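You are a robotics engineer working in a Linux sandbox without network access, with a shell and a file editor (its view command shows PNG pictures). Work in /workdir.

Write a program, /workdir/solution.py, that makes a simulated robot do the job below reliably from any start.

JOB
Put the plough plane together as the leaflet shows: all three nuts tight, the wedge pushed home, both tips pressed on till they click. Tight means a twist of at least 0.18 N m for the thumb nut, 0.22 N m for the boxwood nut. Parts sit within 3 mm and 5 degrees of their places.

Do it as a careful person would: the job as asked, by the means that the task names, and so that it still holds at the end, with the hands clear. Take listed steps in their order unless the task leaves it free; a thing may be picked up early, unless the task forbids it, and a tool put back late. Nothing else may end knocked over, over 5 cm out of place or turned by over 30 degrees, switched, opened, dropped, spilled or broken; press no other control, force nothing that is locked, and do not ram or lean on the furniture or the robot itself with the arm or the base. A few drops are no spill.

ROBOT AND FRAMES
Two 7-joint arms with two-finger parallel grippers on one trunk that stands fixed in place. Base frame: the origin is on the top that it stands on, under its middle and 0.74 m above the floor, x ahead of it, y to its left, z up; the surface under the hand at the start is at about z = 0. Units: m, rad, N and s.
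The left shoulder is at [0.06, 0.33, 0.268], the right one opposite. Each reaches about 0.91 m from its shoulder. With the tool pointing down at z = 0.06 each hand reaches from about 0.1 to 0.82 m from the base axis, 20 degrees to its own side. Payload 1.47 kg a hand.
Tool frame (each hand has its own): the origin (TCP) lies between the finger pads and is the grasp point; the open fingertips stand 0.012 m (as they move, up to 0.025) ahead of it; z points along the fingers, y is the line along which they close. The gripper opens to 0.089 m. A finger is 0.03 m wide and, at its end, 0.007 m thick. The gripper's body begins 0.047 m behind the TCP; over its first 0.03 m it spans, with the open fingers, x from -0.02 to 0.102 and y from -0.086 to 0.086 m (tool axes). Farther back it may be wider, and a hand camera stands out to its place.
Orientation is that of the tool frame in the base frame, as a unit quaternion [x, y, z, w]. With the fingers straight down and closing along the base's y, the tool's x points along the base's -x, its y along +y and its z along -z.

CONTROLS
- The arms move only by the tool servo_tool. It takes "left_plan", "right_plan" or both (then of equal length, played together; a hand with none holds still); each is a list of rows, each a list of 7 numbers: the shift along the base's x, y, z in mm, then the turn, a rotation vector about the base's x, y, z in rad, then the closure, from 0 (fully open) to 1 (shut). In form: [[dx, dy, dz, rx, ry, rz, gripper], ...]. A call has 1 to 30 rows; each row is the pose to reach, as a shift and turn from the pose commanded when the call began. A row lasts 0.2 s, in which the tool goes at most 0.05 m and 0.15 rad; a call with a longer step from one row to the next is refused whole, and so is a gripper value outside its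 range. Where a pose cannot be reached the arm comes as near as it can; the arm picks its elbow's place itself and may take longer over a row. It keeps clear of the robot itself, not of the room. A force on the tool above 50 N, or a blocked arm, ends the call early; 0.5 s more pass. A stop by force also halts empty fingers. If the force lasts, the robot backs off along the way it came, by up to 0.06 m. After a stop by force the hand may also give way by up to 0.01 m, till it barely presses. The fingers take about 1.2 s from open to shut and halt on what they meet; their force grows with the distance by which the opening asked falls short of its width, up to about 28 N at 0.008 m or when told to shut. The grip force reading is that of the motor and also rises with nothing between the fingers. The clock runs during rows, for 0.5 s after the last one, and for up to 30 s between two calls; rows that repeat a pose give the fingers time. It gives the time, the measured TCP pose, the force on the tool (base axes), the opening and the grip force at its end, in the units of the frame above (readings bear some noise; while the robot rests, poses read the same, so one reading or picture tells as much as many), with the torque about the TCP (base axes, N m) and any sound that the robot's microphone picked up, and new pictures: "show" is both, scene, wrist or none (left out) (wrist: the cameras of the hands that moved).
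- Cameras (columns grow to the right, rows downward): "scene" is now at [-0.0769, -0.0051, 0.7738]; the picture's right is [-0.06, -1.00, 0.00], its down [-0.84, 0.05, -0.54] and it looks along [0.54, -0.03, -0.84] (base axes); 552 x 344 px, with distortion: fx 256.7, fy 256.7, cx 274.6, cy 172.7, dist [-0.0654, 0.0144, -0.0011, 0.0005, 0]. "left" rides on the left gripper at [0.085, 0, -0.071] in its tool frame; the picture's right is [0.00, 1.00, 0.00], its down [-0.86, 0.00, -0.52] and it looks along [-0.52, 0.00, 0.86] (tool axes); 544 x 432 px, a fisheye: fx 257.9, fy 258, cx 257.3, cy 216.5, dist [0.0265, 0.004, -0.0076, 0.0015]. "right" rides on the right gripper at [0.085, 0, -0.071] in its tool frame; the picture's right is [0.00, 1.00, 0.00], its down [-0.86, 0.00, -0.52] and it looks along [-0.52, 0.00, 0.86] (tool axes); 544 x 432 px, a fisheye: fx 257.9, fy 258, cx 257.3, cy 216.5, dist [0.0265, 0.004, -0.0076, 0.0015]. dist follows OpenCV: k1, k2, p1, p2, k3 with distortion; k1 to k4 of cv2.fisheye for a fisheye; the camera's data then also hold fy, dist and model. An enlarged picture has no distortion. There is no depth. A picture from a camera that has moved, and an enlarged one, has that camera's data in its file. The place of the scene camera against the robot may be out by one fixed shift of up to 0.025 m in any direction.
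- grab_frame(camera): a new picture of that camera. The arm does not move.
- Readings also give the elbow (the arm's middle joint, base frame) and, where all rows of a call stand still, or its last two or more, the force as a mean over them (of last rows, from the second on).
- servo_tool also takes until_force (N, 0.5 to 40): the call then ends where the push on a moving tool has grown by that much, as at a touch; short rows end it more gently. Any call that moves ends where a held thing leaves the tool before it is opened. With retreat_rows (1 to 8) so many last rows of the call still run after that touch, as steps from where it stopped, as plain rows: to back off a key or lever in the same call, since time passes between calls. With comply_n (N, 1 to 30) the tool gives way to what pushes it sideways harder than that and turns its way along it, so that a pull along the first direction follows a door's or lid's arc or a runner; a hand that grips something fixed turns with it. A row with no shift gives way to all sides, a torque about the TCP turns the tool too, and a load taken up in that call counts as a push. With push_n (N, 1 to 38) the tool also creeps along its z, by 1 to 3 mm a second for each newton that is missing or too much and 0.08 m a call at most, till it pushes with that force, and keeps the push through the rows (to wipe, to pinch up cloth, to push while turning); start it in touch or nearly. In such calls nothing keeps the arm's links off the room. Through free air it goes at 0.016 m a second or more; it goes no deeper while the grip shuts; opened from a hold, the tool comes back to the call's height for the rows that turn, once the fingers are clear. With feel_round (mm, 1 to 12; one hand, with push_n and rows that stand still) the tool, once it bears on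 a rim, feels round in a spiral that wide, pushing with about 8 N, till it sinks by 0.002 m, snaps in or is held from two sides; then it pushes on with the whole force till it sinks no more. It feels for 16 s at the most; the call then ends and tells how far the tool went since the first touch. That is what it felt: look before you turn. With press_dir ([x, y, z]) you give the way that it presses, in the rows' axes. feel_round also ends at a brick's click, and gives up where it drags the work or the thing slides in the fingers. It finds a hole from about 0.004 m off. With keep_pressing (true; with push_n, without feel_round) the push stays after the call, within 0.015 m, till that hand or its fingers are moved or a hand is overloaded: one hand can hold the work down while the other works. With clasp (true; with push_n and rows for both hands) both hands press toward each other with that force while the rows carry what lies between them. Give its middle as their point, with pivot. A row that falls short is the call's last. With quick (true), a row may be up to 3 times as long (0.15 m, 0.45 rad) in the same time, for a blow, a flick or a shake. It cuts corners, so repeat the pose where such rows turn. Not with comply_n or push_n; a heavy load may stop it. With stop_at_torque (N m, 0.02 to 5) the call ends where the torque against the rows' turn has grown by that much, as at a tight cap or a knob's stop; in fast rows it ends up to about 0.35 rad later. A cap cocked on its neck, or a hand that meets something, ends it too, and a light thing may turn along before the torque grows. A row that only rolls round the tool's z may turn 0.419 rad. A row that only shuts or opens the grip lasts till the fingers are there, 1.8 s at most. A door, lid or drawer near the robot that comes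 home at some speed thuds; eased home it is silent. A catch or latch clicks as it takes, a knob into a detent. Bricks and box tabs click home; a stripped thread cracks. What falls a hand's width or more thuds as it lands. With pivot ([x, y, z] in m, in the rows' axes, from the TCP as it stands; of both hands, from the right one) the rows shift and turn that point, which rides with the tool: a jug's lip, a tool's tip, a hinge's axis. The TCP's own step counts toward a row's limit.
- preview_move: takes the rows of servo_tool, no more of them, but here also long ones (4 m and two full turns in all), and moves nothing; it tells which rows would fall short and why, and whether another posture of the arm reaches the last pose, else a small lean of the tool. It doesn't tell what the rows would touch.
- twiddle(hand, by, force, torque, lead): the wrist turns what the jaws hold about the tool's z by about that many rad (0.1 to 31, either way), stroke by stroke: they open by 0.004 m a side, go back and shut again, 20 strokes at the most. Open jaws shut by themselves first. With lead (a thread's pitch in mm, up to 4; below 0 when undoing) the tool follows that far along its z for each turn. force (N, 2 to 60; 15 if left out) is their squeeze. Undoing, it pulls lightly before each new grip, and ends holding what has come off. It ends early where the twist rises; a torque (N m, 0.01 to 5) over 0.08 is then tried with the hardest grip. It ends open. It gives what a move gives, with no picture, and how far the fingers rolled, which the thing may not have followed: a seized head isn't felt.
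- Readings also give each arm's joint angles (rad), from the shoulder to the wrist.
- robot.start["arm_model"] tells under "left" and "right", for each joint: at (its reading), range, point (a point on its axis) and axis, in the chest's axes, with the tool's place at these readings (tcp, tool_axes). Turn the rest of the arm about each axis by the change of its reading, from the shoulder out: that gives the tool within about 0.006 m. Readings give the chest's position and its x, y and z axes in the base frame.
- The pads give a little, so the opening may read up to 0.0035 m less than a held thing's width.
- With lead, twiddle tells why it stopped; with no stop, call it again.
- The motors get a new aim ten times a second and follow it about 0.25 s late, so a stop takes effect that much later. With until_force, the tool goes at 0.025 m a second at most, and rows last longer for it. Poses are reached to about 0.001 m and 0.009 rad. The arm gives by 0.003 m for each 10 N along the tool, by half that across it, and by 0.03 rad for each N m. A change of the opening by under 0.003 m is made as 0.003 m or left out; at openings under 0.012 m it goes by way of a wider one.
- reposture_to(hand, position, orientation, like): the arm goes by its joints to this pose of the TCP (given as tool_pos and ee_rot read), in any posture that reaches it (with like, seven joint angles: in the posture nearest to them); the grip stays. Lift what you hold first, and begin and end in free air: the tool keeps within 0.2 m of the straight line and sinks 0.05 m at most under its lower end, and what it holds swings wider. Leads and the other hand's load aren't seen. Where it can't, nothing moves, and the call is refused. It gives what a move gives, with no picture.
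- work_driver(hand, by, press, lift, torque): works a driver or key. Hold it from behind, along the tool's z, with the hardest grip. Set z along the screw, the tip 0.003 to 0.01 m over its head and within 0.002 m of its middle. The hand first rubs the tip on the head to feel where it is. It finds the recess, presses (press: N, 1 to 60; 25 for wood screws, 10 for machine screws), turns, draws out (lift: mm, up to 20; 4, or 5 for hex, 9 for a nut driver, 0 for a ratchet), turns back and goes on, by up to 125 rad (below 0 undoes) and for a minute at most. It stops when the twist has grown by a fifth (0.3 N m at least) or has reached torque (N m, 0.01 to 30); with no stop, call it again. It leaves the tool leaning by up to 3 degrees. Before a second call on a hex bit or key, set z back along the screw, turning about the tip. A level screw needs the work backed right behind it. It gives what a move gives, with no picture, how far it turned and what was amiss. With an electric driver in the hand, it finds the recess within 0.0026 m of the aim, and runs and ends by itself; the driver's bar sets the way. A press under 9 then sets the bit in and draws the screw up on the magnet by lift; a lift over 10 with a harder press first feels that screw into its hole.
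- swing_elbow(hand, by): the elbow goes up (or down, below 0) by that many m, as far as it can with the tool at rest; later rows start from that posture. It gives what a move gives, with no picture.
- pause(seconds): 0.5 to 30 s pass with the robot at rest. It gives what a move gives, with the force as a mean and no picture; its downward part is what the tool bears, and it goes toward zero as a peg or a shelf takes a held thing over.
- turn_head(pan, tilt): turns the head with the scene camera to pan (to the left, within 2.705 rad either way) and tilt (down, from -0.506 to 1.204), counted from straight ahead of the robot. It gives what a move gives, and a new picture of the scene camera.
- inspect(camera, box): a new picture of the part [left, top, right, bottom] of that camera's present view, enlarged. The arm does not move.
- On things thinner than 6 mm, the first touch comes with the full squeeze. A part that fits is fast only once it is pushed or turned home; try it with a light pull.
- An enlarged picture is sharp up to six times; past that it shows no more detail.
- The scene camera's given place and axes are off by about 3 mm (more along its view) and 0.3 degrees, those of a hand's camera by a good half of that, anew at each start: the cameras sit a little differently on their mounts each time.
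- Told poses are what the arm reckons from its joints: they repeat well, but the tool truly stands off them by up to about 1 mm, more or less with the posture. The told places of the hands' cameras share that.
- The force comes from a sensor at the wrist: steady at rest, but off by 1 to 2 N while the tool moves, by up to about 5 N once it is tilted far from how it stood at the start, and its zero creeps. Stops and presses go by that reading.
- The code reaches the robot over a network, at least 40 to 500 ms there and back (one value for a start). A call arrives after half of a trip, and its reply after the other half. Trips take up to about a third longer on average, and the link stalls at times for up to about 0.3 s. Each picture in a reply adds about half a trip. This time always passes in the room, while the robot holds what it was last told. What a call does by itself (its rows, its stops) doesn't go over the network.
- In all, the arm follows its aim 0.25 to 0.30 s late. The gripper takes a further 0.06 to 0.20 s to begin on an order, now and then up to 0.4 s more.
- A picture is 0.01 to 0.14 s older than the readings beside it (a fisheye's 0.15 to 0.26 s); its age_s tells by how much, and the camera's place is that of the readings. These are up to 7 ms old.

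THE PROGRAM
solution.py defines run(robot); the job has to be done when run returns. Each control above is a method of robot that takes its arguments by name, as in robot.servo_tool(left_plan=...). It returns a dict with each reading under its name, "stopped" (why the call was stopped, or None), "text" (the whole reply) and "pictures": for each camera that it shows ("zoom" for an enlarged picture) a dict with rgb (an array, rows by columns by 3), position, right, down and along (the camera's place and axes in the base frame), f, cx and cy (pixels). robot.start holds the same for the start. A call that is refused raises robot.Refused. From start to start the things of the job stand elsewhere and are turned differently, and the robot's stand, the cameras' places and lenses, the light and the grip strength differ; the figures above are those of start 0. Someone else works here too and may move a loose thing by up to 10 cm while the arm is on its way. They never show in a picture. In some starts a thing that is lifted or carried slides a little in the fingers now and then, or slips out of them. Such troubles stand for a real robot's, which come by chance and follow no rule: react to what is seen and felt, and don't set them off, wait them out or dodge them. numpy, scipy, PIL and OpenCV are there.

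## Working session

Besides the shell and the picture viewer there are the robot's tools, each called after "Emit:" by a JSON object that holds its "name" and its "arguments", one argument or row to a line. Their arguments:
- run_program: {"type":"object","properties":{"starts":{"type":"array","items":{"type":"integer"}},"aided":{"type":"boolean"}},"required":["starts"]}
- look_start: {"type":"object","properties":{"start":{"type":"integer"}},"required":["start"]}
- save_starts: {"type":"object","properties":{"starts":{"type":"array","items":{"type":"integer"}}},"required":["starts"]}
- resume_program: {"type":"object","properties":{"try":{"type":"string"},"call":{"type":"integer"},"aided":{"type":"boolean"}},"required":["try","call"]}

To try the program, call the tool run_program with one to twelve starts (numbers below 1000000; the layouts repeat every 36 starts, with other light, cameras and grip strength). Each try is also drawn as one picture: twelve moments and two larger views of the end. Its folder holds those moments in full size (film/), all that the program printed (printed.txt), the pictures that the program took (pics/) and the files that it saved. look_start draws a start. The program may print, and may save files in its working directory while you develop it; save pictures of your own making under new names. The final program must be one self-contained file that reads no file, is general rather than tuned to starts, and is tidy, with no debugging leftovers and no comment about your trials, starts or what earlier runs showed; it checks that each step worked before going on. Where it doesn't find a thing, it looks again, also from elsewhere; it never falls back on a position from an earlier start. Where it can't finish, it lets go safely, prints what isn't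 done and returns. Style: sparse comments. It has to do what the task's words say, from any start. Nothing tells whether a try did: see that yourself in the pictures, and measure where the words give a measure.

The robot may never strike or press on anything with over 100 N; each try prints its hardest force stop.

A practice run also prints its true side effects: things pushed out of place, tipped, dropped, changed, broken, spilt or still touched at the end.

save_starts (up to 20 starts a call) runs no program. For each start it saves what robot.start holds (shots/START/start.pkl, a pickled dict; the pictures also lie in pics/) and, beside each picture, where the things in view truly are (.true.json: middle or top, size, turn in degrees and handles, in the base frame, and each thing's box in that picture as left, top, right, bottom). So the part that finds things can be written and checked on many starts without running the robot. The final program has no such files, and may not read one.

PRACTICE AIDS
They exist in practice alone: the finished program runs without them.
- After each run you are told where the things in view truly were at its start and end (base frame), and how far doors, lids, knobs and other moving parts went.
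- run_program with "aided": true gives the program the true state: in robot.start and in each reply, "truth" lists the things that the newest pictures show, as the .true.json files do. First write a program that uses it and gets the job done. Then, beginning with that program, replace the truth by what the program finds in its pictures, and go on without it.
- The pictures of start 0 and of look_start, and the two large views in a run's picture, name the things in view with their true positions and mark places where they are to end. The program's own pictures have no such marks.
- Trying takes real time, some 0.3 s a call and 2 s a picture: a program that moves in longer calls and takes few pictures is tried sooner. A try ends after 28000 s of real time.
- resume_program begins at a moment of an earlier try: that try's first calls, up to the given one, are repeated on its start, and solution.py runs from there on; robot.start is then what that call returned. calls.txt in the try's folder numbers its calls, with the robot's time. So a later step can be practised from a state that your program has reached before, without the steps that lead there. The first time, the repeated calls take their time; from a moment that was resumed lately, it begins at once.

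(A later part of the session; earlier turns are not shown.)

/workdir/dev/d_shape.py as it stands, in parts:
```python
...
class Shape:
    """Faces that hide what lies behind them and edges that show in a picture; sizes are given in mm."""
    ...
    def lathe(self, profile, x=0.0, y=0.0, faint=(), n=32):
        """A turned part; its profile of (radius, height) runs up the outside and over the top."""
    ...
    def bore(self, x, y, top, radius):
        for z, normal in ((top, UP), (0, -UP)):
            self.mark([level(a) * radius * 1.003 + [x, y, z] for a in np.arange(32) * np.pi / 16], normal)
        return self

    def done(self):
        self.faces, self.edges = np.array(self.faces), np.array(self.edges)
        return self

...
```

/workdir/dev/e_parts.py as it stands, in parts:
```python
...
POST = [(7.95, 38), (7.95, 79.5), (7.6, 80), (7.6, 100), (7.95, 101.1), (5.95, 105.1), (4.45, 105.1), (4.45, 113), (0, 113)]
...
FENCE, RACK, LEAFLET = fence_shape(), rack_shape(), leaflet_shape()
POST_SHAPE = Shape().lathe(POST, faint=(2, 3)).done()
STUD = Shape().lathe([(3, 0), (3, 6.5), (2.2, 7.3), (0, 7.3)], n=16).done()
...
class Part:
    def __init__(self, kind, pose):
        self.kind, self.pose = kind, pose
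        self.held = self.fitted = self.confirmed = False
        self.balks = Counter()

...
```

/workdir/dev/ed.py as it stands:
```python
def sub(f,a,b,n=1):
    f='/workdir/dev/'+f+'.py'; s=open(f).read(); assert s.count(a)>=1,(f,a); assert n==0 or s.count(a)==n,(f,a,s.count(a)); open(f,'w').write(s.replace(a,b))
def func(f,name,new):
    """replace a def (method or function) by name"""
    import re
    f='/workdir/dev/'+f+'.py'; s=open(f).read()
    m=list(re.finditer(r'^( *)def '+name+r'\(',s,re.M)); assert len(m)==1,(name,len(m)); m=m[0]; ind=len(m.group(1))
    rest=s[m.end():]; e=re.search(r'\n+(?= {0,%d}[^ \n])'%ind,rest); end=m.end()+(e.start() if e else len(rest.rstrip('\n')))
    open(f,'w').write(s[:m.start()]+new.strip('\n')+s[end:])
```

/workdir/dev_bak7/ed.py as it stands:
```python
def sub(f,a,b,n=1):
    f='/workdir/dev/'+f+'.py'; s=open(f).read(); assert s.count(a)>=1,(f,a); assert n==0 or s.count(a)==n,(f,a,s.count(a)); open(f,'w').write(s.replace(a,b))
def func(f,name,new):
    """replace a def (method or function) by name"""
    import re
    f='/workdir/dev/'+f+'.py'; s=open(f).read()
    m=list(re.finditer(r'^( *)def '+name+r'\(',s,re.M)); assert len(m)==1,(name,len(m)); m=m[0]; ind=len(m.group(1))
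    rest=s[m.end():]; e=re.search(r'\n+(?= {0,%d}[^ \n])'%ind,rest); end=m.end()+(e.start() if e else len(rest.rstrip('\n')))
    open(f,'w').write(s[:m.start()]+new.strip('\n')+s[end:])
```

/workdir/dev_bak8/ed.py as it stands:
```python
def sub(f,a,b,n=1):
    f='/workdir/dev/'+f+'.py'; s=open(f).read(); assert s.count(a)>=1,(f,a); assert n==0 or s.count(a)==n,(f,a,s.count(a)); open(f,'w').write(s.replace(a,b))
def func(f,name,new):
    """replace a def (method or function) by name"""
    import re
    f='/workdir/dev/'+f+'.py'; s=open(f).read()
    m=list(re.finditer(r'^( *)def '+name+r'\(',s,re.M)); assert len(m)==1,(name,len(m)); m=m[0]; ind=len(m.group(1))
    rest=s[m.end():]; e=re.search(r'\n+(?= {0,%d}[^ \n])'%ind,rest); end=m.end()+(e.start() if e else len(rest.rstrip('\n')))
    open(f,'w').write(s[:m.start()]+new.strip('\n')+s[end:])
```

```bash
cd /workdir; sed -n '/def close_look/,/def lie_of/p;/def pick/,/def measure_hold/p' dev/h_job.py | grep -n DBG; cat > /tmp/e2.py <<'EOF'
exec(open('dev/ed.py').read())
sub('e_parts', "POST_SHAPE = Shape().lathe(POST, faint=(2, 3)).done()", "BARE_POST = Shape().lathe(POST, faint=(2, 3)).done()\nPOST_IN_STOCK = Shape().lathe(POST[2:], faint=(0, 1)).bore(0, 0, 80, 8.4).done()")
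sub('e_parts', "self.held = self.fitted = self.confirmed = False", "self.held = self.moved = self.fitted = self.confirmed = False")
EOF
python3 /tmp/e2.py; sed -n '/def close_look/,/def lie_of/p;/def pick/,/def measure_hold/p' dev/h_job.py; grep -n POST_SHAPE dev/*.py
```

```text
8:        log('look', kind.name, (pose.p - part.pose.p) / MM, np.degrees(wrap(pose.yaw - part.pose.yaw)), support, 'tilt', np.degrees(np.arccos(np.clip(pose.m[2, 2], -1, 1))), truth_note(rig, kind, pose))  #DBG
9:        overlay(view, 'look', [(kind.shape, pose, room.shapes(part))])  #DBG
32:        log('== pick', kind.name, part.pose.p, [(round(c, 2), g.hand, g.stance[1:]) for c, g in direct[:2]])  #DBG
57:        log('target', (pose.p - guess.p) / MM, np.degrees(wrap(pose.yaw - guess.yaw)), support)  #DBG
58:        self.drawn = shape, pose, others  #DBG
59:        _z = fit([view], shape, pose, 0.002, 0 if shape is POST_SHAPE else 0.005, rise=0.002, others=others); log('  z-free', (_z[0].p - pose.p) / MM, _z[1])  #DBG
64:            log('  stud', (pose.p - seat.place.p) / MM, support)  #DBG
    def close_look(self, part):
        """Measure a part that lies under the hand, and its neighbours."""
        rig, room, kind, h = self.rig, self.room, part.kind, self.hand
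        view = rig.zoom(h, part.middle, max(0.125, 2 * kind.radius + 0.05))
        pose, support = fit([view], kind.shape, part.pose, 0.011, 0.12 * kind.spins(part.pose), others=room.shapes(part))
        if kind is STOP or room.mislaid(kind):
            pose, support = self.lie_of(part, view, pose)
        log('look', kind.name, (pose.p - part.pose.p) / MM, np.degrees(wrap(pose.yaw - part.pose.yaw)), support, 'tilt', np.degrees(np.arccos(np.clip(pose.m[2, 2], -1, 1))), truth_note(rig, kind, pose))  #DBG
        overlay(view, 'look', [(kind.shape, pose, room.shapes(part))])  #DBG
        if support < 0.45:
            self.lose(part, "is not where it was")
        part.pose, part.confirmed = pose, support > 0.6
        for other in room.parts:
            if other is not part and not other.fitted and other.distance(part.corners).min() < 0.04:
                pose, support = fit([view], other.kind.shape, other.pose, 0.006, 0.03 * other.kind.spins(other.pose), others=room.shapes(other))
                other.pose = pose if support > 0.55 else other.pose

    def lie_of(self, part, view, pose):
    def pick(self, seat):
        """Get a part for this seat into a hand, or at least nearer to that."""
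        room, kind = self.room, seat.kind
        if not any(p.kind is kind and not p.fitted for p in room.parts):
            self.search(kind=kind)
        loose = [p for p in room.parts if not p.fitted]
        part = min((p for p in loose if p.kind is kind), key=lambda p: norm(p.pose.p - room.fence.p), default=None)
        if part is None:
            raise Hopeless(f"no {kind.name} is to be seen")
        apart = {p: p.distance(part.corners).min() for p in loose if p is not part}
        neighbours = sorted((p for p in apart if apart[p] < 0.04), key=apart.get)
        leaning = [p for p in neighbours if apart[p] < 0.005 and p.pose.tilt > 0.06 and self.any_grasps(p)]
        direct = self.direct_grasps(part, seat)
        log('== pick', kind.name, part.pose.p, [(round(c, 2), g.hand, g.stance[1:]) for c, g in direct[:2]])  #DBG
        if direct and part.pose.tilt < 0.06 and not leaning:
            return self.take(part, lambda: self.shuffled(self.direct_grasps(part, seat), seat))
        movable = next((p for p in [*leaning, part, *neighbours] if self.any_grasps(p)), None)
        if movable is None:
            self.lose(part, "lies where no hand can get at it")
        self.take(movable, lambda: self.shuffled(self.any_grasps(movable), seat))
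        self.shelve(movable.kind)

    # ------------------------------------------------------------ measuring at the seat

    def expected(self, seat):
        return (self.stock.part.pose * self.stock.pose.inv() if seat.on_stock else self.room.fence) * seat.pose

    def locate(self, seat, view):
        """Update where the seat is, from the edges of what the part goes on."""
        room = self.room
        if seat.on_stock:
            shape, base, others = STOCK.shape, self.stock.pose, room.shapes(self.stock.part)
        elif seat.kind is STOCK:
            shape, base, others = FENCE, Pose(), room.shapes(FENCE)
        else:
            shape, base, others = POST_SHAPE, Pose(seat.pose.p * [1, 1, 0]), room.shapes(FENCE)
        guess = seat.place * seat.pose.inv() * base
        pose, support = fit([view], shape, guess, 0.0035, 0 if shape is POST_SHAPE else 0.012, others=others)
        log('target', (pose.p - guess.p) / MM, np.degrees(wrap(pose.yaw - guess.yaw)), support)  #DBG
        self.drawn = shape, pose, others  #DBG
        _z = fit([view], shape, pose, 0.002, 0 if shape is POST_SHAPE else 0.005, rise=0.002, others=others); log('  z-free', (_z[0].p - pose.p) / MM, _z[1])  #DBG
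        if support > 0.35:
            seat.place = pose * base.inv() * seat.pose
        if seat.kind is THUMB:
            pose, support = fit([view], STUD, seat.place, 0.0015, others=others)
            log('  stud', (pose.p - seat.place.p) / MM, support)  #DBG
            seat.place = pose if support > 0.55 else seat.place

    def measure_hold(self, view):
dev/h_job.py:445:            shape, base, others = POST_SHAPE, Pose(seat.pose.p * [1, 1, 0]), room.shapes(FENCE)
dev/h_job.py:447:        pose, support = fit([view], shape, guess, 0.0035, 0 if shape is POST_SHAPE else 0.012, others=others)
dev/h_job.py:450:        _z = fit([view], shape, pose, 0.002, 0 if shape is POST_SHAPE else 0.005, rise=0.002, others=others); log('  z-free', (_z[0].p - pose.p) / MM, _z[1])  #DBG
```

```bash
cd /workdir && cat dev/h_job.py
```

```text
# ---------------------------------------------------------------- the hands

class Hands:
    """Parks and moves the two arms, one at a time."""

    def __init__(self, robot):
        self.rig = Rig(robot)
        self.room = self.rig.room
        self.hand = None
        self.parked, self.calibrated = set(), set()
        self.grasp = self.carried = None
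        self.chance = np.random.default_rng(0)

    @property
    def free_hand(self):
        """The hand that is farther from the wall."""
        return min(HANDS, key=lambda h: self.room.fence.inv()(self.rig.arms[h].shoulder)[1])

    def park(self, h):
        if h in self.parked:
            return
        rig, arm = self.rig, self.rig.arms[h]
        bearings = arm.side * vec(0.6, 0.3, 0, 0.9, -0.25, 1.3, 1.7)
        spots = [Pose(arm.shoulder + reach * level(b) + rise * UP, pointing(b))
                 for reach, rise in ((0.33, 0.17), (0.36, 0.09)) for b in bearings]
        costs = rate(rig, h, spots, OPEN) + 0.08 * np.arange(len(spots))
        self.go(h, [(spots[i], ()) for i in np.argsort(costs) if costs[i] < np.inf])
        self.parked.add(h)
        rig.resting[h] = rig.body(h)

    def use(self, h):
        self.park(opposite(h))
        if h not in self.calibrated and h in self.parked:
            self.calibrate(h)
        self.parked.discard(h)
        self.hand = h

    def calibrate(self, h):
        """Find how the hand's camera truly sits, from where it sees the open fingertips."""
        rig = self.rig
        if rig.width(h) < OPEN - 0.002:
            rig.grip(h, OPEN)
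        views = [rig.zoom(h, rig.pose(h)([0, y, 0.003]), 0.06) for y in (-0.047, 0.047)]
        tool = rig.pose(h)
        for view in views:
            view.blockers = []
        axes = tool.m @ CAMERA.m
        seen, support = best_of(fit(views, fingertip_shape(0.0888), tool.shifted(axes[:, 2] * depth), 0.007, rise=0.003, axes=axes)
                                for depth in (0, 0.003, -0.003, 0.006, -0.006))
        log('calib', h, -tool.inv()(seen.p) / MM, support)  #DBG
        if support > 0.75:
            rig.lens_error[h] = -tool.inv()(seen.p)
            self.calibrated.add(h)

    def go(self, h, options):
        """Travel to the first goal to which there is a clear way, and tell which it was."""
        rig, shoulder = self.rig, self.rig.arms[h].shoulder
        bearing = heading(self.room.fence.p - shoulder)
        for via in (None, Pose((shoulder + 0.42 * level(bearing)) * [1, 1, 0] + 0.22 * UP, pointing(bearing))):
            if via is not None and options:
                log('via')  #DBG
                dump(self, 'noway', h=h, options=[((g.p, g.m), [(x.p, x.m) for x in then]) for g, then in options])  #DBG
                rig.travel(h, via)
            for i, (goal, then) in enumerate(options[:8]):
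                legs = rig.plan(h, goal, then)
                if legs:
                    rig.travel(h, goal, then, legs)
                    return i
        raise Awkward(f"the {h} arm has no clear way")

    def look_out(self, point):
        """Pictures of a place from well above it, with the hand that gets there best."""
        rig, options = self.rig, {}
        for h in HANDS:
            poses = [Pose(point * [1, 1, 0] + 0.2 * UP - back * level(a), pointing(a, -lean))
                     for back, lean in ((0, 0), (-0.05, 0.1), (0.15, -0.6)) for a in ROUND[::2]]
            costs = rate(rig, h, poses, OPEN) + 0.02 * np.arange(len(poses)) + (h != self.hand) * 0.3 + (h != self.free_hand) * 0.4
            options[costs.min()] = h, [(poses[i], ()) for i in np.argsort(costs) if costs[i] < np.inf]
        h, goals = options[min(options)]
        self.use(h)
        self.go(h, goals)
        spots = flat(point, heading(rig.pose(h).m[:, 0]))(grid([-.09, .09], [-.1, .1], [0]))
        return [rig.zoom(h, spot, 0.23) for spot in spots]


# ---------------------------------------------------------------- looking

NEEDED = {STOCK: 1, COLLAR: 2, NUT: 2, WASHER: 2, STOP: 1, THUMB: 1, WEDGE: 1, TIP: 2}


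class Eyes(Hands):
    """Keeps the room's picture up to date."""

    def find_fence(self):
        """Find the fence with the head's camera, and set that camera right by those of the hands."""
        rig, room = self.rig, self.room
        seen = next(filter(None, (self.spot_fence(pan) for pan in (None, 0.0, 0.5, -0.5))), None)
        if seen is None:
            raise Failed("the fence is nowhere to be seen")
        room.fence = flat(seen.p * [1, 1, 0], seen.yaw)
        fits = [fit([rig.zoom(h, room.fence.p, 0.36)], FENCE, room.fence, 0.03, 0.02) for h in HANDS]
        log('fence', seen.p, [(x.p, round(s, 2)) for x, s in fits])  #DBG
        places = [pose.p for pose, support in fits if support > 0.55]
        if not places:
            pose, support = fit(self.look_out(room.fence.p), FENCE, room.fence, 0.03, 0.02)
            places = [pose.p if support > 0.4 else room.fence.p]
        room.fence = flat(np.mean(places, 0), seen.yaw)
        rig.lens_error["scene"] = room.fence.p - seen.p

    def spot_fence(self, pan):
        rig = self.rig
        if pan is not None:
            rig.turn_head(pan, 1.0)
        chart = Chart([rig.lens["scene"]], vec(0.45, 0, 0), 0.6, 0.004)
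        for pose in chart.scan(FENCE, turns(80), chart.spots(chart.tint["red"], 0.012), 3, 0.04):
            view = rig.zoom("scene", pose.p, 0.3)
            pose = fit([view], FENCE, pose, 0.012, 0.08)[0]
            pose, support = fit([view], FENCE, pose, 0.004, 0.01, rise=0.015)
            if support > 0.55:
                return pose

    def missing(self):
        counts = {kind: count - sum(p.kind is kind for p in self.room.parts) for kind, count in NEEDED.items()}
        return {kind: count for kind, count in counts.items() if count > 0}

    def survey(self, wide=False):
        """Look the table over with the head's camera, the arms out of the way."""
        rig, room = self.rig, self.room
        for h in (opposite(self.free_hand), self.free_hand):
            self.park(h)
        spots = grid([-.36, -.12, .12, .36], [-.55, -.18, .18, .55] if wide else [-.18, .18], [0])
        spots = flat(room.fence.p, heading(rig.lens["scene"].told.m[:, 2]))(spots)
        views = [rig.zoom("scene", spot, 0.3) for spot in spots if room.far_things(spot + 0.3 * UP) > -0.1]
        balls = rig.balls()
        if room.leaflet is None:
            chart = Chart(views, room.fence([0, 0.25, 0]), 0.75, 0.004, room.shapes(), balls)
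            rests = [flat([0, 0, 0], room.fence.yaw + a) for a in np.arange(-0.3, 0.31, 0.02)]
            pose, support = fixture(chart, LEAFLET, rests, room.fence(grid(np.arange(-.3, .3, .008), np.arange(.12, .32, .008), [0])))
            log('leaflet', pose and pose.p, support)  #DBG
            room.leaflet = pose if support > 0.45 else None
        if room.rack is None:
            chart = Chart(views, room.fence.p, 0.5, 0.0025, room.shapes(), balls)
            pose, support = fixture(chart, RACK, turns(80, [0.055, 0, 0]), chart.spots(chart.tint["red"] | chart.tint["yellow"], 0.008))
            log('rack', pose and pose.p, support)  #DBG
            room.rack = pose if support > 0.45 else None
        self.notice(views, room.fence.p, 0.75 if wide else 0.55, balls)

    def notice(self, views, middle, half, balls):
        """Add the missing parts that these pictures show."""
        room = self.room
        for peg in (room.rack * peg for peg in PEGS if room.rack is not None):
            if WASHER in self.missing() and all(norm(p.pose.p - peg.p) > 0.01 for p in room.parts):
                pose, support = best_of(fit([v], WASHER.shape, peg, 0.005) for v in views if v.inside(v.project(peg.p), 15))
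                room.parts += [Part(WASHER, pose)] * bool(support > 0.6)
        detect(views, middle, half, self.missing(), room, balls)
        log('noticed', *[f'{p.kind.name} {p.pose.p / MM} {getattr(p, "support", 0):.2f};' for p in room.parts if not p.fitted], 'missing', [k.name for k in self.missing()])  #DBG

    def search(self, near=None, kind=None):
        """Look from one place after another till no part of this kind, or none at all, is missing."""
        rig, room = self.rig, self.room
        away = unit((room.fence.p - rig.lens["scene"].told.p) * [1, 1, 0])
        hidden_places = [room.fence.p + 0.17 * away, vec(0.17, 0, 0)]
        everywhere = room.fence(grid([0, -.28, .28], [.13, -.15], [0]))
        for place in [near] * (near is not None) + ["table", *hidden_places] + ["wide", *everywhere] * (kind is not None):
            if not (kind in self.missing() if kind else self.missing()):
                return
            try:
                if isinstance(place, str):
                    self.survey(place == "wide")
                else:
                    self.notice(self.look_out(place), place, 0.25, rig.balls([opposite(self.hand)]))
            except Failed as trouble:
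                print(f"Could not look there: {trouble}.")

    def lose(self, part, why):
        self.room.forget(part)
        raise Missing(part, why)

    def close_look(self, part):
        """Measure a part that lies under the hand, and its neighbours."""
        rig, room, kind, h = self.rig, self.room, part.kind, self.hand
        view = rig.zoom(h, part.middle, max(0.125, 2 * kind.radius + 0.05))
        pose, support = fit([view], kind.shape, part.pose, 0.011, 0.12 * kind.spins(part.pose), others=room.shapes(part))
        if kind is STOP or room.mislaid(kind):
            pose, support = self.lie_of(part, view, pose)
        log('look', kind.name, (pose.p - part.pose.p) / MM, np.degrees(wrap(pose.yaw - part.pose.yaw)), support, 'tilt', np.degrees(np.arccos(np.clip(pose.m[2, 2], -1, 1))), truth_note(rig, kind, pose))  #DBG
        overlay(view, 'look', [(kind.shape, pose, room.shapes(part))])  #DBG
        if support < 0.45:
            self.lose(part, "is not where it was")
        part.pose, part.confirmed = pose, support > 0.6
        for other in room.parts:
            if other is not part and not other.fitted and other.distance(part.corners).min() < 0.04:
                pose, support = fit([view], other.kind.shape, other.pose, 0.006, 0.03 * other.kind.spins(other.pose), others=room.shapes(other))
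                other.pose = pose if support > 0.55 else other.pose

    def lie_of(self, part, view, pose):
        """The pose of a part that may be propped up on something, or have fallen over, and its support."""
        room, kind, others = self.room, part.kind, self.room.shapes(part)
        cell = {STOCK: 0.0017, TIP: 0.0007}.get(kind, 0.0012)
        chart = Chart([view], part.middle, kind.radius + 0.075, cell, room.shapes(part, RACK, *room.parts))
        spots = part.middle * [1, 1, 0] + grid(*[np.arange(-.036, .037, 2 * cell)] * 2, [0])

        def judged(guess, loose):
            for reach in (0.004, 0.002) if loose else (0.006,):
                guess, support = fit([view], kind.shape, guess, reach, 0.12 * kind.spins(guess), 0.006 * loose, 0.2 * loose, others, whole=0.7)
            support -= 0.7 * borrowed([view], kind.shape, guess, others)
            contact = min(room.near_things(guess(kind.corners), part, not loose).min(), room.far_things(guess(kind.corners)).min())
            log('   lie', loose, np.degrees(np.arccos(np.clip(guess.m[2, 2], -1, 1))), support, contact / MM)  #DBG
            return guess, support * (-0.005 - 0.002 * loose < contact < 0.02) - 0.06 * loose - 0.03 * Part(kind, guess).fallen

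        guesses = [flat(pose(kind.middle) * [1, 1, 0], pose.yaw) * kind.laid(np.eye(3))] + [pose] * part.fallen
        for rests in lies(kind, cell, True) if room.mislaid(kind) else ():
            guesses += chart.scan(kind.shape, rests, spots[norm((spots - part.middle)[:, :2]) < 0.02], 3, 0.004)
        fits = [judged(guess, False) for guess in guesses]
        enough = 0.72 if kind is STOP else 0.6
        if best_of(fits)[1] < enough:
            fits += [judged(guess, True) for guess in [pose, *chart.scan(kind.shape, propped(kind), spots, 5, 0.004)]]
        if best_of(fits)[1] < enough and room.mislaid(kind):
            fits += [judged(guess, True) for guess in chart.rank(kind.shape, askew(kind), spots, 16)]
        return best_of(fits)


# ---------------------------------------------------------------- taking and carrying

class Carrier(Eyes):
    def take(self, part, choose):
        """Pick the part up with the best of the grasps that `choose` offers."""
        rig = self.rig
        for attempt in range(4):
            options = choose()
            if not options:
                raise Failed(f"no hand can get at the {part.kind.name}")
            h, expected = options[0].hand, part.pose
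            options = [g for g in options if g.hand == h]
            self.use(h)
            try:
                grasp = options[self.go(h, [(backed(part.pose * g.tool), [part.pose * g.tool]) for g in options])]
            except Awkward:
                part.balks[h] += 1
                raise
            if abs(rig.width(h) - grasp.width - SLACK) > 0.002:
                rig.grip(h, grasp.width + SLACK)
            if not blind(self.room, part, [part.pose * grasp.tool])[0]:
                self.close_look(part)
            goal = part.pose * grasp.tool
            off, angle = expected.gap(part.pose)
            if off < 0.012 and angle < 0.12 and rate(rig, h, [goal], grasp.width + SLACK, part)[0] < np.inf:
                break
        else:
            raise Failed(f"the {part.kind.name} cannot be made out")
        reply = rig.follow(h, steps(rig.pose(h), backed(goal, 0.03)) + steps(backed(goal, 0.03), goal, 0.006), until_force=6)
        if not reply["stopped"]:
            rig.grip(h, 0)
        if not 0.75 * grasp.width - 0.002 < rig.width(h) < grasp.width + 0.003:
            rig.grip(h, max(rig.width(h) + 0.004, grasp.width + SLACK))
            rig.move(h, backed(goal))
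            self.lose(part, "was not caught by the fingers")
        self.carried, self.grasp, part.held = part, grasp, True
        balls = part.kind.balls()
        rig.load[h] = np.c_[grasp.tool.inv()(balls[:, :3]), balls[:, 3]]
        rig.least_width[h] = 0.75 * grasp.width - 0.002

    def let_go(self, slack=SLACK):
        rig, h, part = self.rig, self.hand, self.carried
        part.pose, part.held = rig.pose(h) * self.grasp.tool.inv(), False
        rig.load[h], rig.least_width[h], self.carried = np.zeros((0, 4)), -1.0, None
        rig.grip(h, self.grasp.width + slack)
        return part

    def put_down(self, worth):
        """Set the part down on a free spot; `worth` tells what it would cost to take it up from there."""
        rig, room, h, grasp, kind = self.rig, self.room, self.hand, self.grasp, self.carried.kind
        lie, margin, slack = (grasp.lie, 0.05, WIDE) if grasp.lie else (Pose(), 0.028, SLACK)
        rest = lie if kind.upset(-lie.m[2]) > 0.5 else Pose()
        lie = lie.shifted(UP * max(0, -underside(lie * grasp.tool, grasp.width + slack)))
< truncated lines 279-549 >
...size * NUDGES[index % len(NUDGES)] @ [-first, np.cross(way, first)]

    def feel_in(self, seat, goal, inside, force, size):
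        """Get the part started by light touches; returns the goal as corrected by them."""
        rig, h, way = self.rig, self.hand, self.room.fence.m @ seat.way
        rim = -np.inf
        for index in range(len(NUDGES)):
            aim = goal.shifted(self.nudge(seat, index, size))
            rig.move(h, aim.shifted(way * (seat.depth + 0.005)), 0.01)
            rig.move(h, aim.shifted(way * (seat.depth - inside)), 0.0006 * force, until_force=force)
            left = (rig.pose(h).p - goal.p) @ way
            log('feel', index, 'in by', (seat.depth - left) / MM)  #DBG
            if left < max(seat.depth - inside + 0.0015, rim - inside + 0.0015):
                return aim
            rim = max(rim, left)
            rig.shift(h, way * 0.004)
        raise Failed(f"the {seat.kind.name} does not go in")

    def leave_on(self, seat, slack=SLACK):
        seat.part = self.let_go(slack)
        seat.part.fitted = True

    def slide_on(self, seat):
        rig, h = self.rig, self.hand
        goal = self.feel_in(seat, self.bring(seat), 0.007 if seat.kind is STOP else 0.011, 5, 0.0016 if seat.kind is STOCK else 0.0012)
        lifts = np.arange(0, 0.02, 0.0005)
        spare = rig.hand_clearance(h, goal.p + lifts[:, None] * UP, np.tile(goal.m, (len(lifts), 1, 1)), self.grasp.width + SLACK)
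        lift = lifts[np.argmax(spare > 0.001)]
        for twist in (0, 0, 0.05, -0.05):
            low = goal.turned(UP * twist * (seat.kind is STOP), seat.place.p).shifted(UP * (lift - 0.002))
            rig.move(h, low, 0.005, until_force=7 if seat.kind is STOP else 18)
            log('lift', lift / MM, 'short by', (rig.reading(h).p - goal.p) / MM)  #DBG
            if (rig.reading(h).p - goal.p)[2] < lift + 0.0015:
                break
        self.leave_on(seat)
        rig.move(h, goal.shifted(UP * (seat.depth + 0.012)))

    def press(self, seat, out, opening, force):
        """Press the part down with the fingertips, which stand this far apart, and tell how far it then stands out."""
        rig, h = self.rig, self.hand
        top = seat.place.p + UP * ({STOCK: 0.030, STOP: 0.0057}.get(seat.kind, seat.kind.height) + finger_reach(opening))
        goal = Pose(top + seat.place.m @ [0, -0.002, 0] * (seat.kind is STOCK), pointing(heading(rig.pose(h).m[:, 0])))
        above = goal.shifted(UP * (max(out, seat.depth - seat.kind.height) + 0.014))
        rig.move(h, Pose(rig.pose(h).p + UP * max(0, above.p[2] - rig.pose(h).p[2]), rig.pose(h).m))
        rig.grip(h, opening)
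        rig.move(h, above, 0.01)
        rig.move(h, goal.shifted(-UP * 0.001 * force), 0.004, until_force=force)
        out = (rig.reading(h).p - goal.p)[2]
        log('pressed to', (rig.reading(h).p - goal.p) / MM)  #DBG
        rig.move(h, above.shifted(UP * 0.01))
        return out

    def tamp(self, seat):
        """Make sure that the part lies on its seat: by sight or, where that leaves a doubt, by pressing it down."""
        part = seat.part
        pose, support = self.sight(seat)
        out = (pose.p - seat.place.p)[2] if support > 0.42 else seat.depth
        for force in (15, 25):
            if out > 0.0015:
                out = self.press(seat, out, {STOCK: 0.013, STOP: 0.0095}.get(seat.kind, 0.021), force)
        part.pose = pose if support > 0.42 and abs((pose.p - seat.place.p)[2] - out) < 0.003 else seat.place.shifted(UP * out)
        if out < -0.003:
            seat.part = None
            self.lose(part, "is not on its seat")
        if out > 0.002:
            part.fitted, seat.part = False, None
            raise Failed(f"the {seat.kind.name} does not go down")

    def start_nut(self, seat):
        rig, h, thread = self.rig, self.hand, THREADS[seat.kind]
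        goal = self.bring(seat)
        if seat.kind is NUT:
            goal = self.feel_in(seat, goal, 0.006, 4, 0.0012)
        else:
            goal = goal.shifted(self.nudge(seat, seat.starts - 1, 0.0009))
            rig.move(h, goal.shifted(UP * (seat.depth + 0.004)), 0.01)
        idle = rig.force(h)[2]
        for force in (5, 7, None):
            if force:
                rig.move(h, goal, 0.0025, until_force=force)
            else:
                rig.feel_round(h)
                log('round', (rig.pose(h).p - goal.p) / MM)  #DBG
                goal = goal.shifted((rig.pose(h).p - goal.p) * [0.5, 0.5, 0])
            if (rig.pose(h).p - goal.p)[2] < thread.run + 0.0035:
                break
        else:
            raise Failed(f"the {seat.kind.name} does not get down to the thread")
        axis = goal(self.grasp.tool.inv().p)
        touch = goal.shifted(UP * ((rig.pose(h).p - goal.p)[2] - 0.001))
        log('touch at', (rig.pose(h).p - goal.p) / MM)  #DBG
        rig.row(h, touch, self.grasp.width - 0.004)
        rig.follow(h, [touch.turned(-UP * a, axis).shifted(-UP * thread.pitch * a / 2 / np.pi)
                       for a in np.linspace(0, seat.sweep, int(seat.sweep / 0.14) + 2)], stop_at_torque=1.5 * thread.snug)
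        rig.shift(h, UP * 0.0055, rest=3)
        log('pull', rig.force(h)[2] - idle)  #DBG
        if rig.force(h)[2] - idle > -1.4:
            rig.grip(h, 0)
            raise Failed(f"the {seat.kind.name} has not taken the thread")
        seat.hub = heading(goal.m[:, 0])
        rig.shift(h, -UP * 0.004)
        self.leave_on(seat, 0.0065)
        seat.part.pose = seat.place.shifted(UP * (thread.run - thread.pitch * seat.sweep / 2 / np.pi))

    def roll(self, angle, width, pace=0.41, sink=0.0, lift=0.0, end=None, **options):
        """Set the fingers to this width, then roll the upright tool; tells whether the twist stopped it."""
        rig, h = self.rig, self.hand
        rows, n = [rig.row(h, rig.pose(h), width)], int(abs(angle) / pace) + 1
        rows += [[0, 0, (lift - sink * i / n) / MM, 0, 0, angle * i / n, rig.closure[h]] for i in range(0 if lift else 1, n + 1)]
        if end is not None:
            rows.append([*map(float, (end - rig.pose(h).p) / MM), 0, 0, angle, rig.closure[h]])
        return "torque grew" in str(rig.servo(h, rows, **options)["stopped"])

    def pull_up(self, limit):
        """Turn the nut slowly in the hardest grip, kept centred on it, and tell the greatest twist that it took."""
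        rig, h = self.rig, self.hand
        force, idle, greatest = rig.force(h), rig.twist(h), 0.0
        rig.grip(h, 0)
        for _ in range(3):
            rig.shift(h, np.clip(0.0006 * (rig.force(h) - force) * [1, 1, 0], -0.002, 0.002))
            if self.roll(-0.63, 0, 0.07, stop_at_torque=max(0.05, limit - (rig.twist(h) - idle))):
                return limit
            greatest = max(greatest, rig.twist(h) - idle)
        return greatest

    def tighten(self, seat):
        """Run the nut down with quick light strokes, and pull it up."""
        rig, h, kind, thread = self.rig, self.hand, seat.kind, THREADS[seat.kind]
        _, _, width, low = kind.grips[0]
        hub, loose = seat.place.p + UP * (low + finger_reach(width)), width + 0.0065
        out, sink = (seat.part.pose.p - seat.place.p)[2], thread.pitch * seat.sweep / 2 / np.pi
        if norm(rig.pose(h).p - hub - UP * out) > 0.008:
            above = Pose(hub + UP * (out + 0.035), pointing(seat.hub))
            self.go(h, [(above, [above.turned(-UP * a) for a in np.linspace(0, seat.sweep, 4)])])
            rig.grip(h, loose)
        if rig.pose(h).tilt > 0.012 or norm(rig.pose(h).p - hub - UP * out) > 0.003:
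            rig.move(h, Pose(hub + UP * out, pointing(heading(rig.pose(h).m[:, 0]))), 0.01)

        def regrip():
            back = (seat.hub - heading(rig.pose(h).m[:, 0]) + 0.3) % (2 * np.pi) - 0.3
            self.roll(float(back), loose, lift=0.008 * (kind is THUMB), end=hub + UP * max(0.0, out))

        slips = 0
        for _ in range(9):
            while True:
                regrip()
                idle = rig.force(h)
                snug = self.roll(-float(seat.sweep), width - 0.004, sink=np.clip(out + 0.0005, 0, sink), stop_at_torque=thread.snug)
                hub[:2] += np.clip(0.0003 * (rig.force(h) - idle)[:2], -0.001, 0.001)
                out -= sink / 2 if snug else sink
                if snug or out < -0.004:
                    break
            regrip()
            limit = thread.tight if slips < 2 else thread.least
            twist = self.pull_up(limit)
            slips += twist > thread.snug
            if twist >= limit:
                break
        rig.grip(h, loose)
        rig.shift(h, UP * 0.04)
        seat.part.pose = seat.place
        if self.gap(seat) > 0.0025 or twist < limit:
            raise Failed(f"the {kind.name} is not tight on its seat")

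    def enter_wedge(self, seat):
        rig, h, way = self.rig, self.hand, self.room.fence.m @ seat.way
        goal = self.feel_in(seat, self.bring(seat), 0.018, 2, 0.0014)
        rig.move(h, goal.shifted(way * 0.014), 0.003, until_force=5)
        if (rig.pose(h).p - goal.p) @ way > 0.022:
            raise Failed("the wedge sticks")
        self.leave_on(seat, 0.006)
        rig.shift(h, UP * 0.022)

    def drive_wedge(self, seat):
        """Push the wedge's head with the side of the shut fingers till its taper binds."""
        rig, h, way = self.rig, self.hand, self.room.fence.m @ seat.way
        facing = min((heading(way), heading(-way)), key=lambda a: abs(wrap(a - heading(rig.pose(h).m[:, 0]))))
        for force in (7, 9, 13, 18):
            out = self.gap(seat) if force > 7 else (seat.part.pose.p - seat.place.p) @ way
            if out < -0.0005:
                break
            home = Pose(seat.place([0.062, 0, -0.004]) + UP * finger_reach(0), pointing(facing))
            behind = home.shifted(way * (out + 0.008))
            rig.move(h, behind.shifted(UP * max(0.024, rig.pose(h).p[2] - behind.p[2])))
            if rig.width(h) > 0.003:
                rig.grip(h, 0)
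            rig.move(h, behind, 0.01)
            rig.move(h, home.shifted(-way * 0.02), 0.004, until_force=force)
            log('pushed to', (rig.reading(h).p - home.p) @ way / MM)  #DBG
            rig.move(h, home.shifted(way * 0.008), 0.01)
            rig.move(h, home.shifted(UP * 0.062 - way * 0.025 * (level(facing) @ way > 0)))
            seat.part.pose = seat.place
        if out > 0.002:
            raise Failed("the wedge does not go home")

    def set_tip(self, seat):
        rig, h = self.rig, self.hand
        goal, rig.clicked = self.bring(seat), False
        goal = self.feel_in(seat, goal.shifted(self.nudge(seat, 1, 0.0009)), 0.007, 3, 0.0012)
        rig.move(h, goal.shifted(-UP * 0.016), 0.002, until_force=14)
        log('tip at', (rig.reading(h).p - goal.p) / MM)  #DBG
        rig.move(h, goal.shifted(-UP * 0.001))
        self.leave_on(seat)
        rig.shift(h, UP * 0.035)

    def press_tip(self, seat):
        for force in (20, 30, None):
            out = self.gap(seat)
            if self.rig.clicked:
                return
            if force:
                self.press(seat, out, 0, force)
        raise Failed("the tip has not clicked")

    # ------------------------------------------------------------ the whole

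    def recover(self, seat, trouble):
        """Get the hand clear after a mishap, and find out where things are."""
        rig, h = self.rig, self.hand
        lost = trouble.part if isinstance(trouble, Missing) else None
        if self.carried and rig.width(h) < rig.least_width[h]:
            lost, seat.place = self.let_go(), self.expected(seat)
            if lost.kind is seat.kind and seat.finish == self.tamp and norm((lost.pose.p - seat.place.p)[:2]) < 0.01:
                seat.part, lost.fitted = lost, True
                return
            self.room.forget(lost)
        elif self.carried:
            self.draw_back(seat)
            if seat.starts % 3 == 0 or isinstance(trouble, Awkward):
                self.shelve(self.carried.kind)
        if lost:
            self.search(lost.middle * [1, 1, 0], lost.kind)

    def draw_back(self, seat):
        """Take the carried part out of its seat's way in, if it is there."""
        rig, h, way = self.rig, self.hand, self.room.fence.m @ seat.way
        rig.row(h, rig.pose(h), 0)
        if seat.place is not None:
            off = rig.pose(h)(self.grasp.tool.inv().p) - seat.place.p
            if norm(np.cross(off, way)) < 0.01 and off @ way < seat.depth + 0.008:
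                rig.shift(h, way * (seat.depth + 0.01 - off @ way), step=0.01)

    def fill(self, seat):
        trouble = None
        for attempt in range(14):
            try:
                if trouble:
                    self.recover(seat, trouble)
                trouble = None
                if seat.part is None and not self.carried:
                    self.pick(seat)
                if self.carried and (self.carried.kind is not seat.kind or self.grasp.lie):
                    self.shelve(self.carried.kind)
                if self.carried:
                    seat.starts += 1
                    seat.begin(seat)
                if seat.part:
                    return seat.finish(seat)
            except Hopeless:
                raise
            except Failed as failure:
                print(f"With the {seat.kind.name}: {failure}.")
                log('FAILED', failure, where())  #DBG
                trouble, seat.tries = failure, seat.tries + 1
        raise Hopeless(f"the {seat.kind.name} could not be fitted")

    def abandon(self):
        """Lower the carried part till it rests on whatever is below, and let go of it."""
        rig, h = self.rig, self.hand
        rig.shift(h, -UP * rig.pose(h).p[2], step=0.005, until_force=4)
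        self.let_go()
        rig.move(h, backed(rig.pose(h)))

    def withdraw(self, seat):
        """Let go of everything and move both hands clear."""
        unload = (lambda: self.draw_back(seat), lambda: self.shelve(self.carried.kind), self.abandon)
        for step in (*unload, *(lambda h=h: self.park(h) for h in HANDS)):
            try:
                if self.carried or step not in unload:
                    step()
            except Failed as trouble:
                print(f"While moving clear: {trouble}.")

    def run(self):
        done = 0
        try:
            self.find_fence()
            self.search()
            for seat in self.seats:
                if checkpoint(self, self.seats.index(seat)):  #DBG
                    continue  #DBG
                self.fill(seat)
                done += 1
        except Failed as trouble:
            print(f"Stopped: {trouble}. Not done: {', '.join(seat.kind.name for seat in self.seats[done:])}.")
        if self.room.fence is not None:
            self.withdraw(self.seats[done % len(self.seats)])
        if done == len(self.seats):
            print("The plough plane is assembled.")


def run(robot):
    Job(robot).run()
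```

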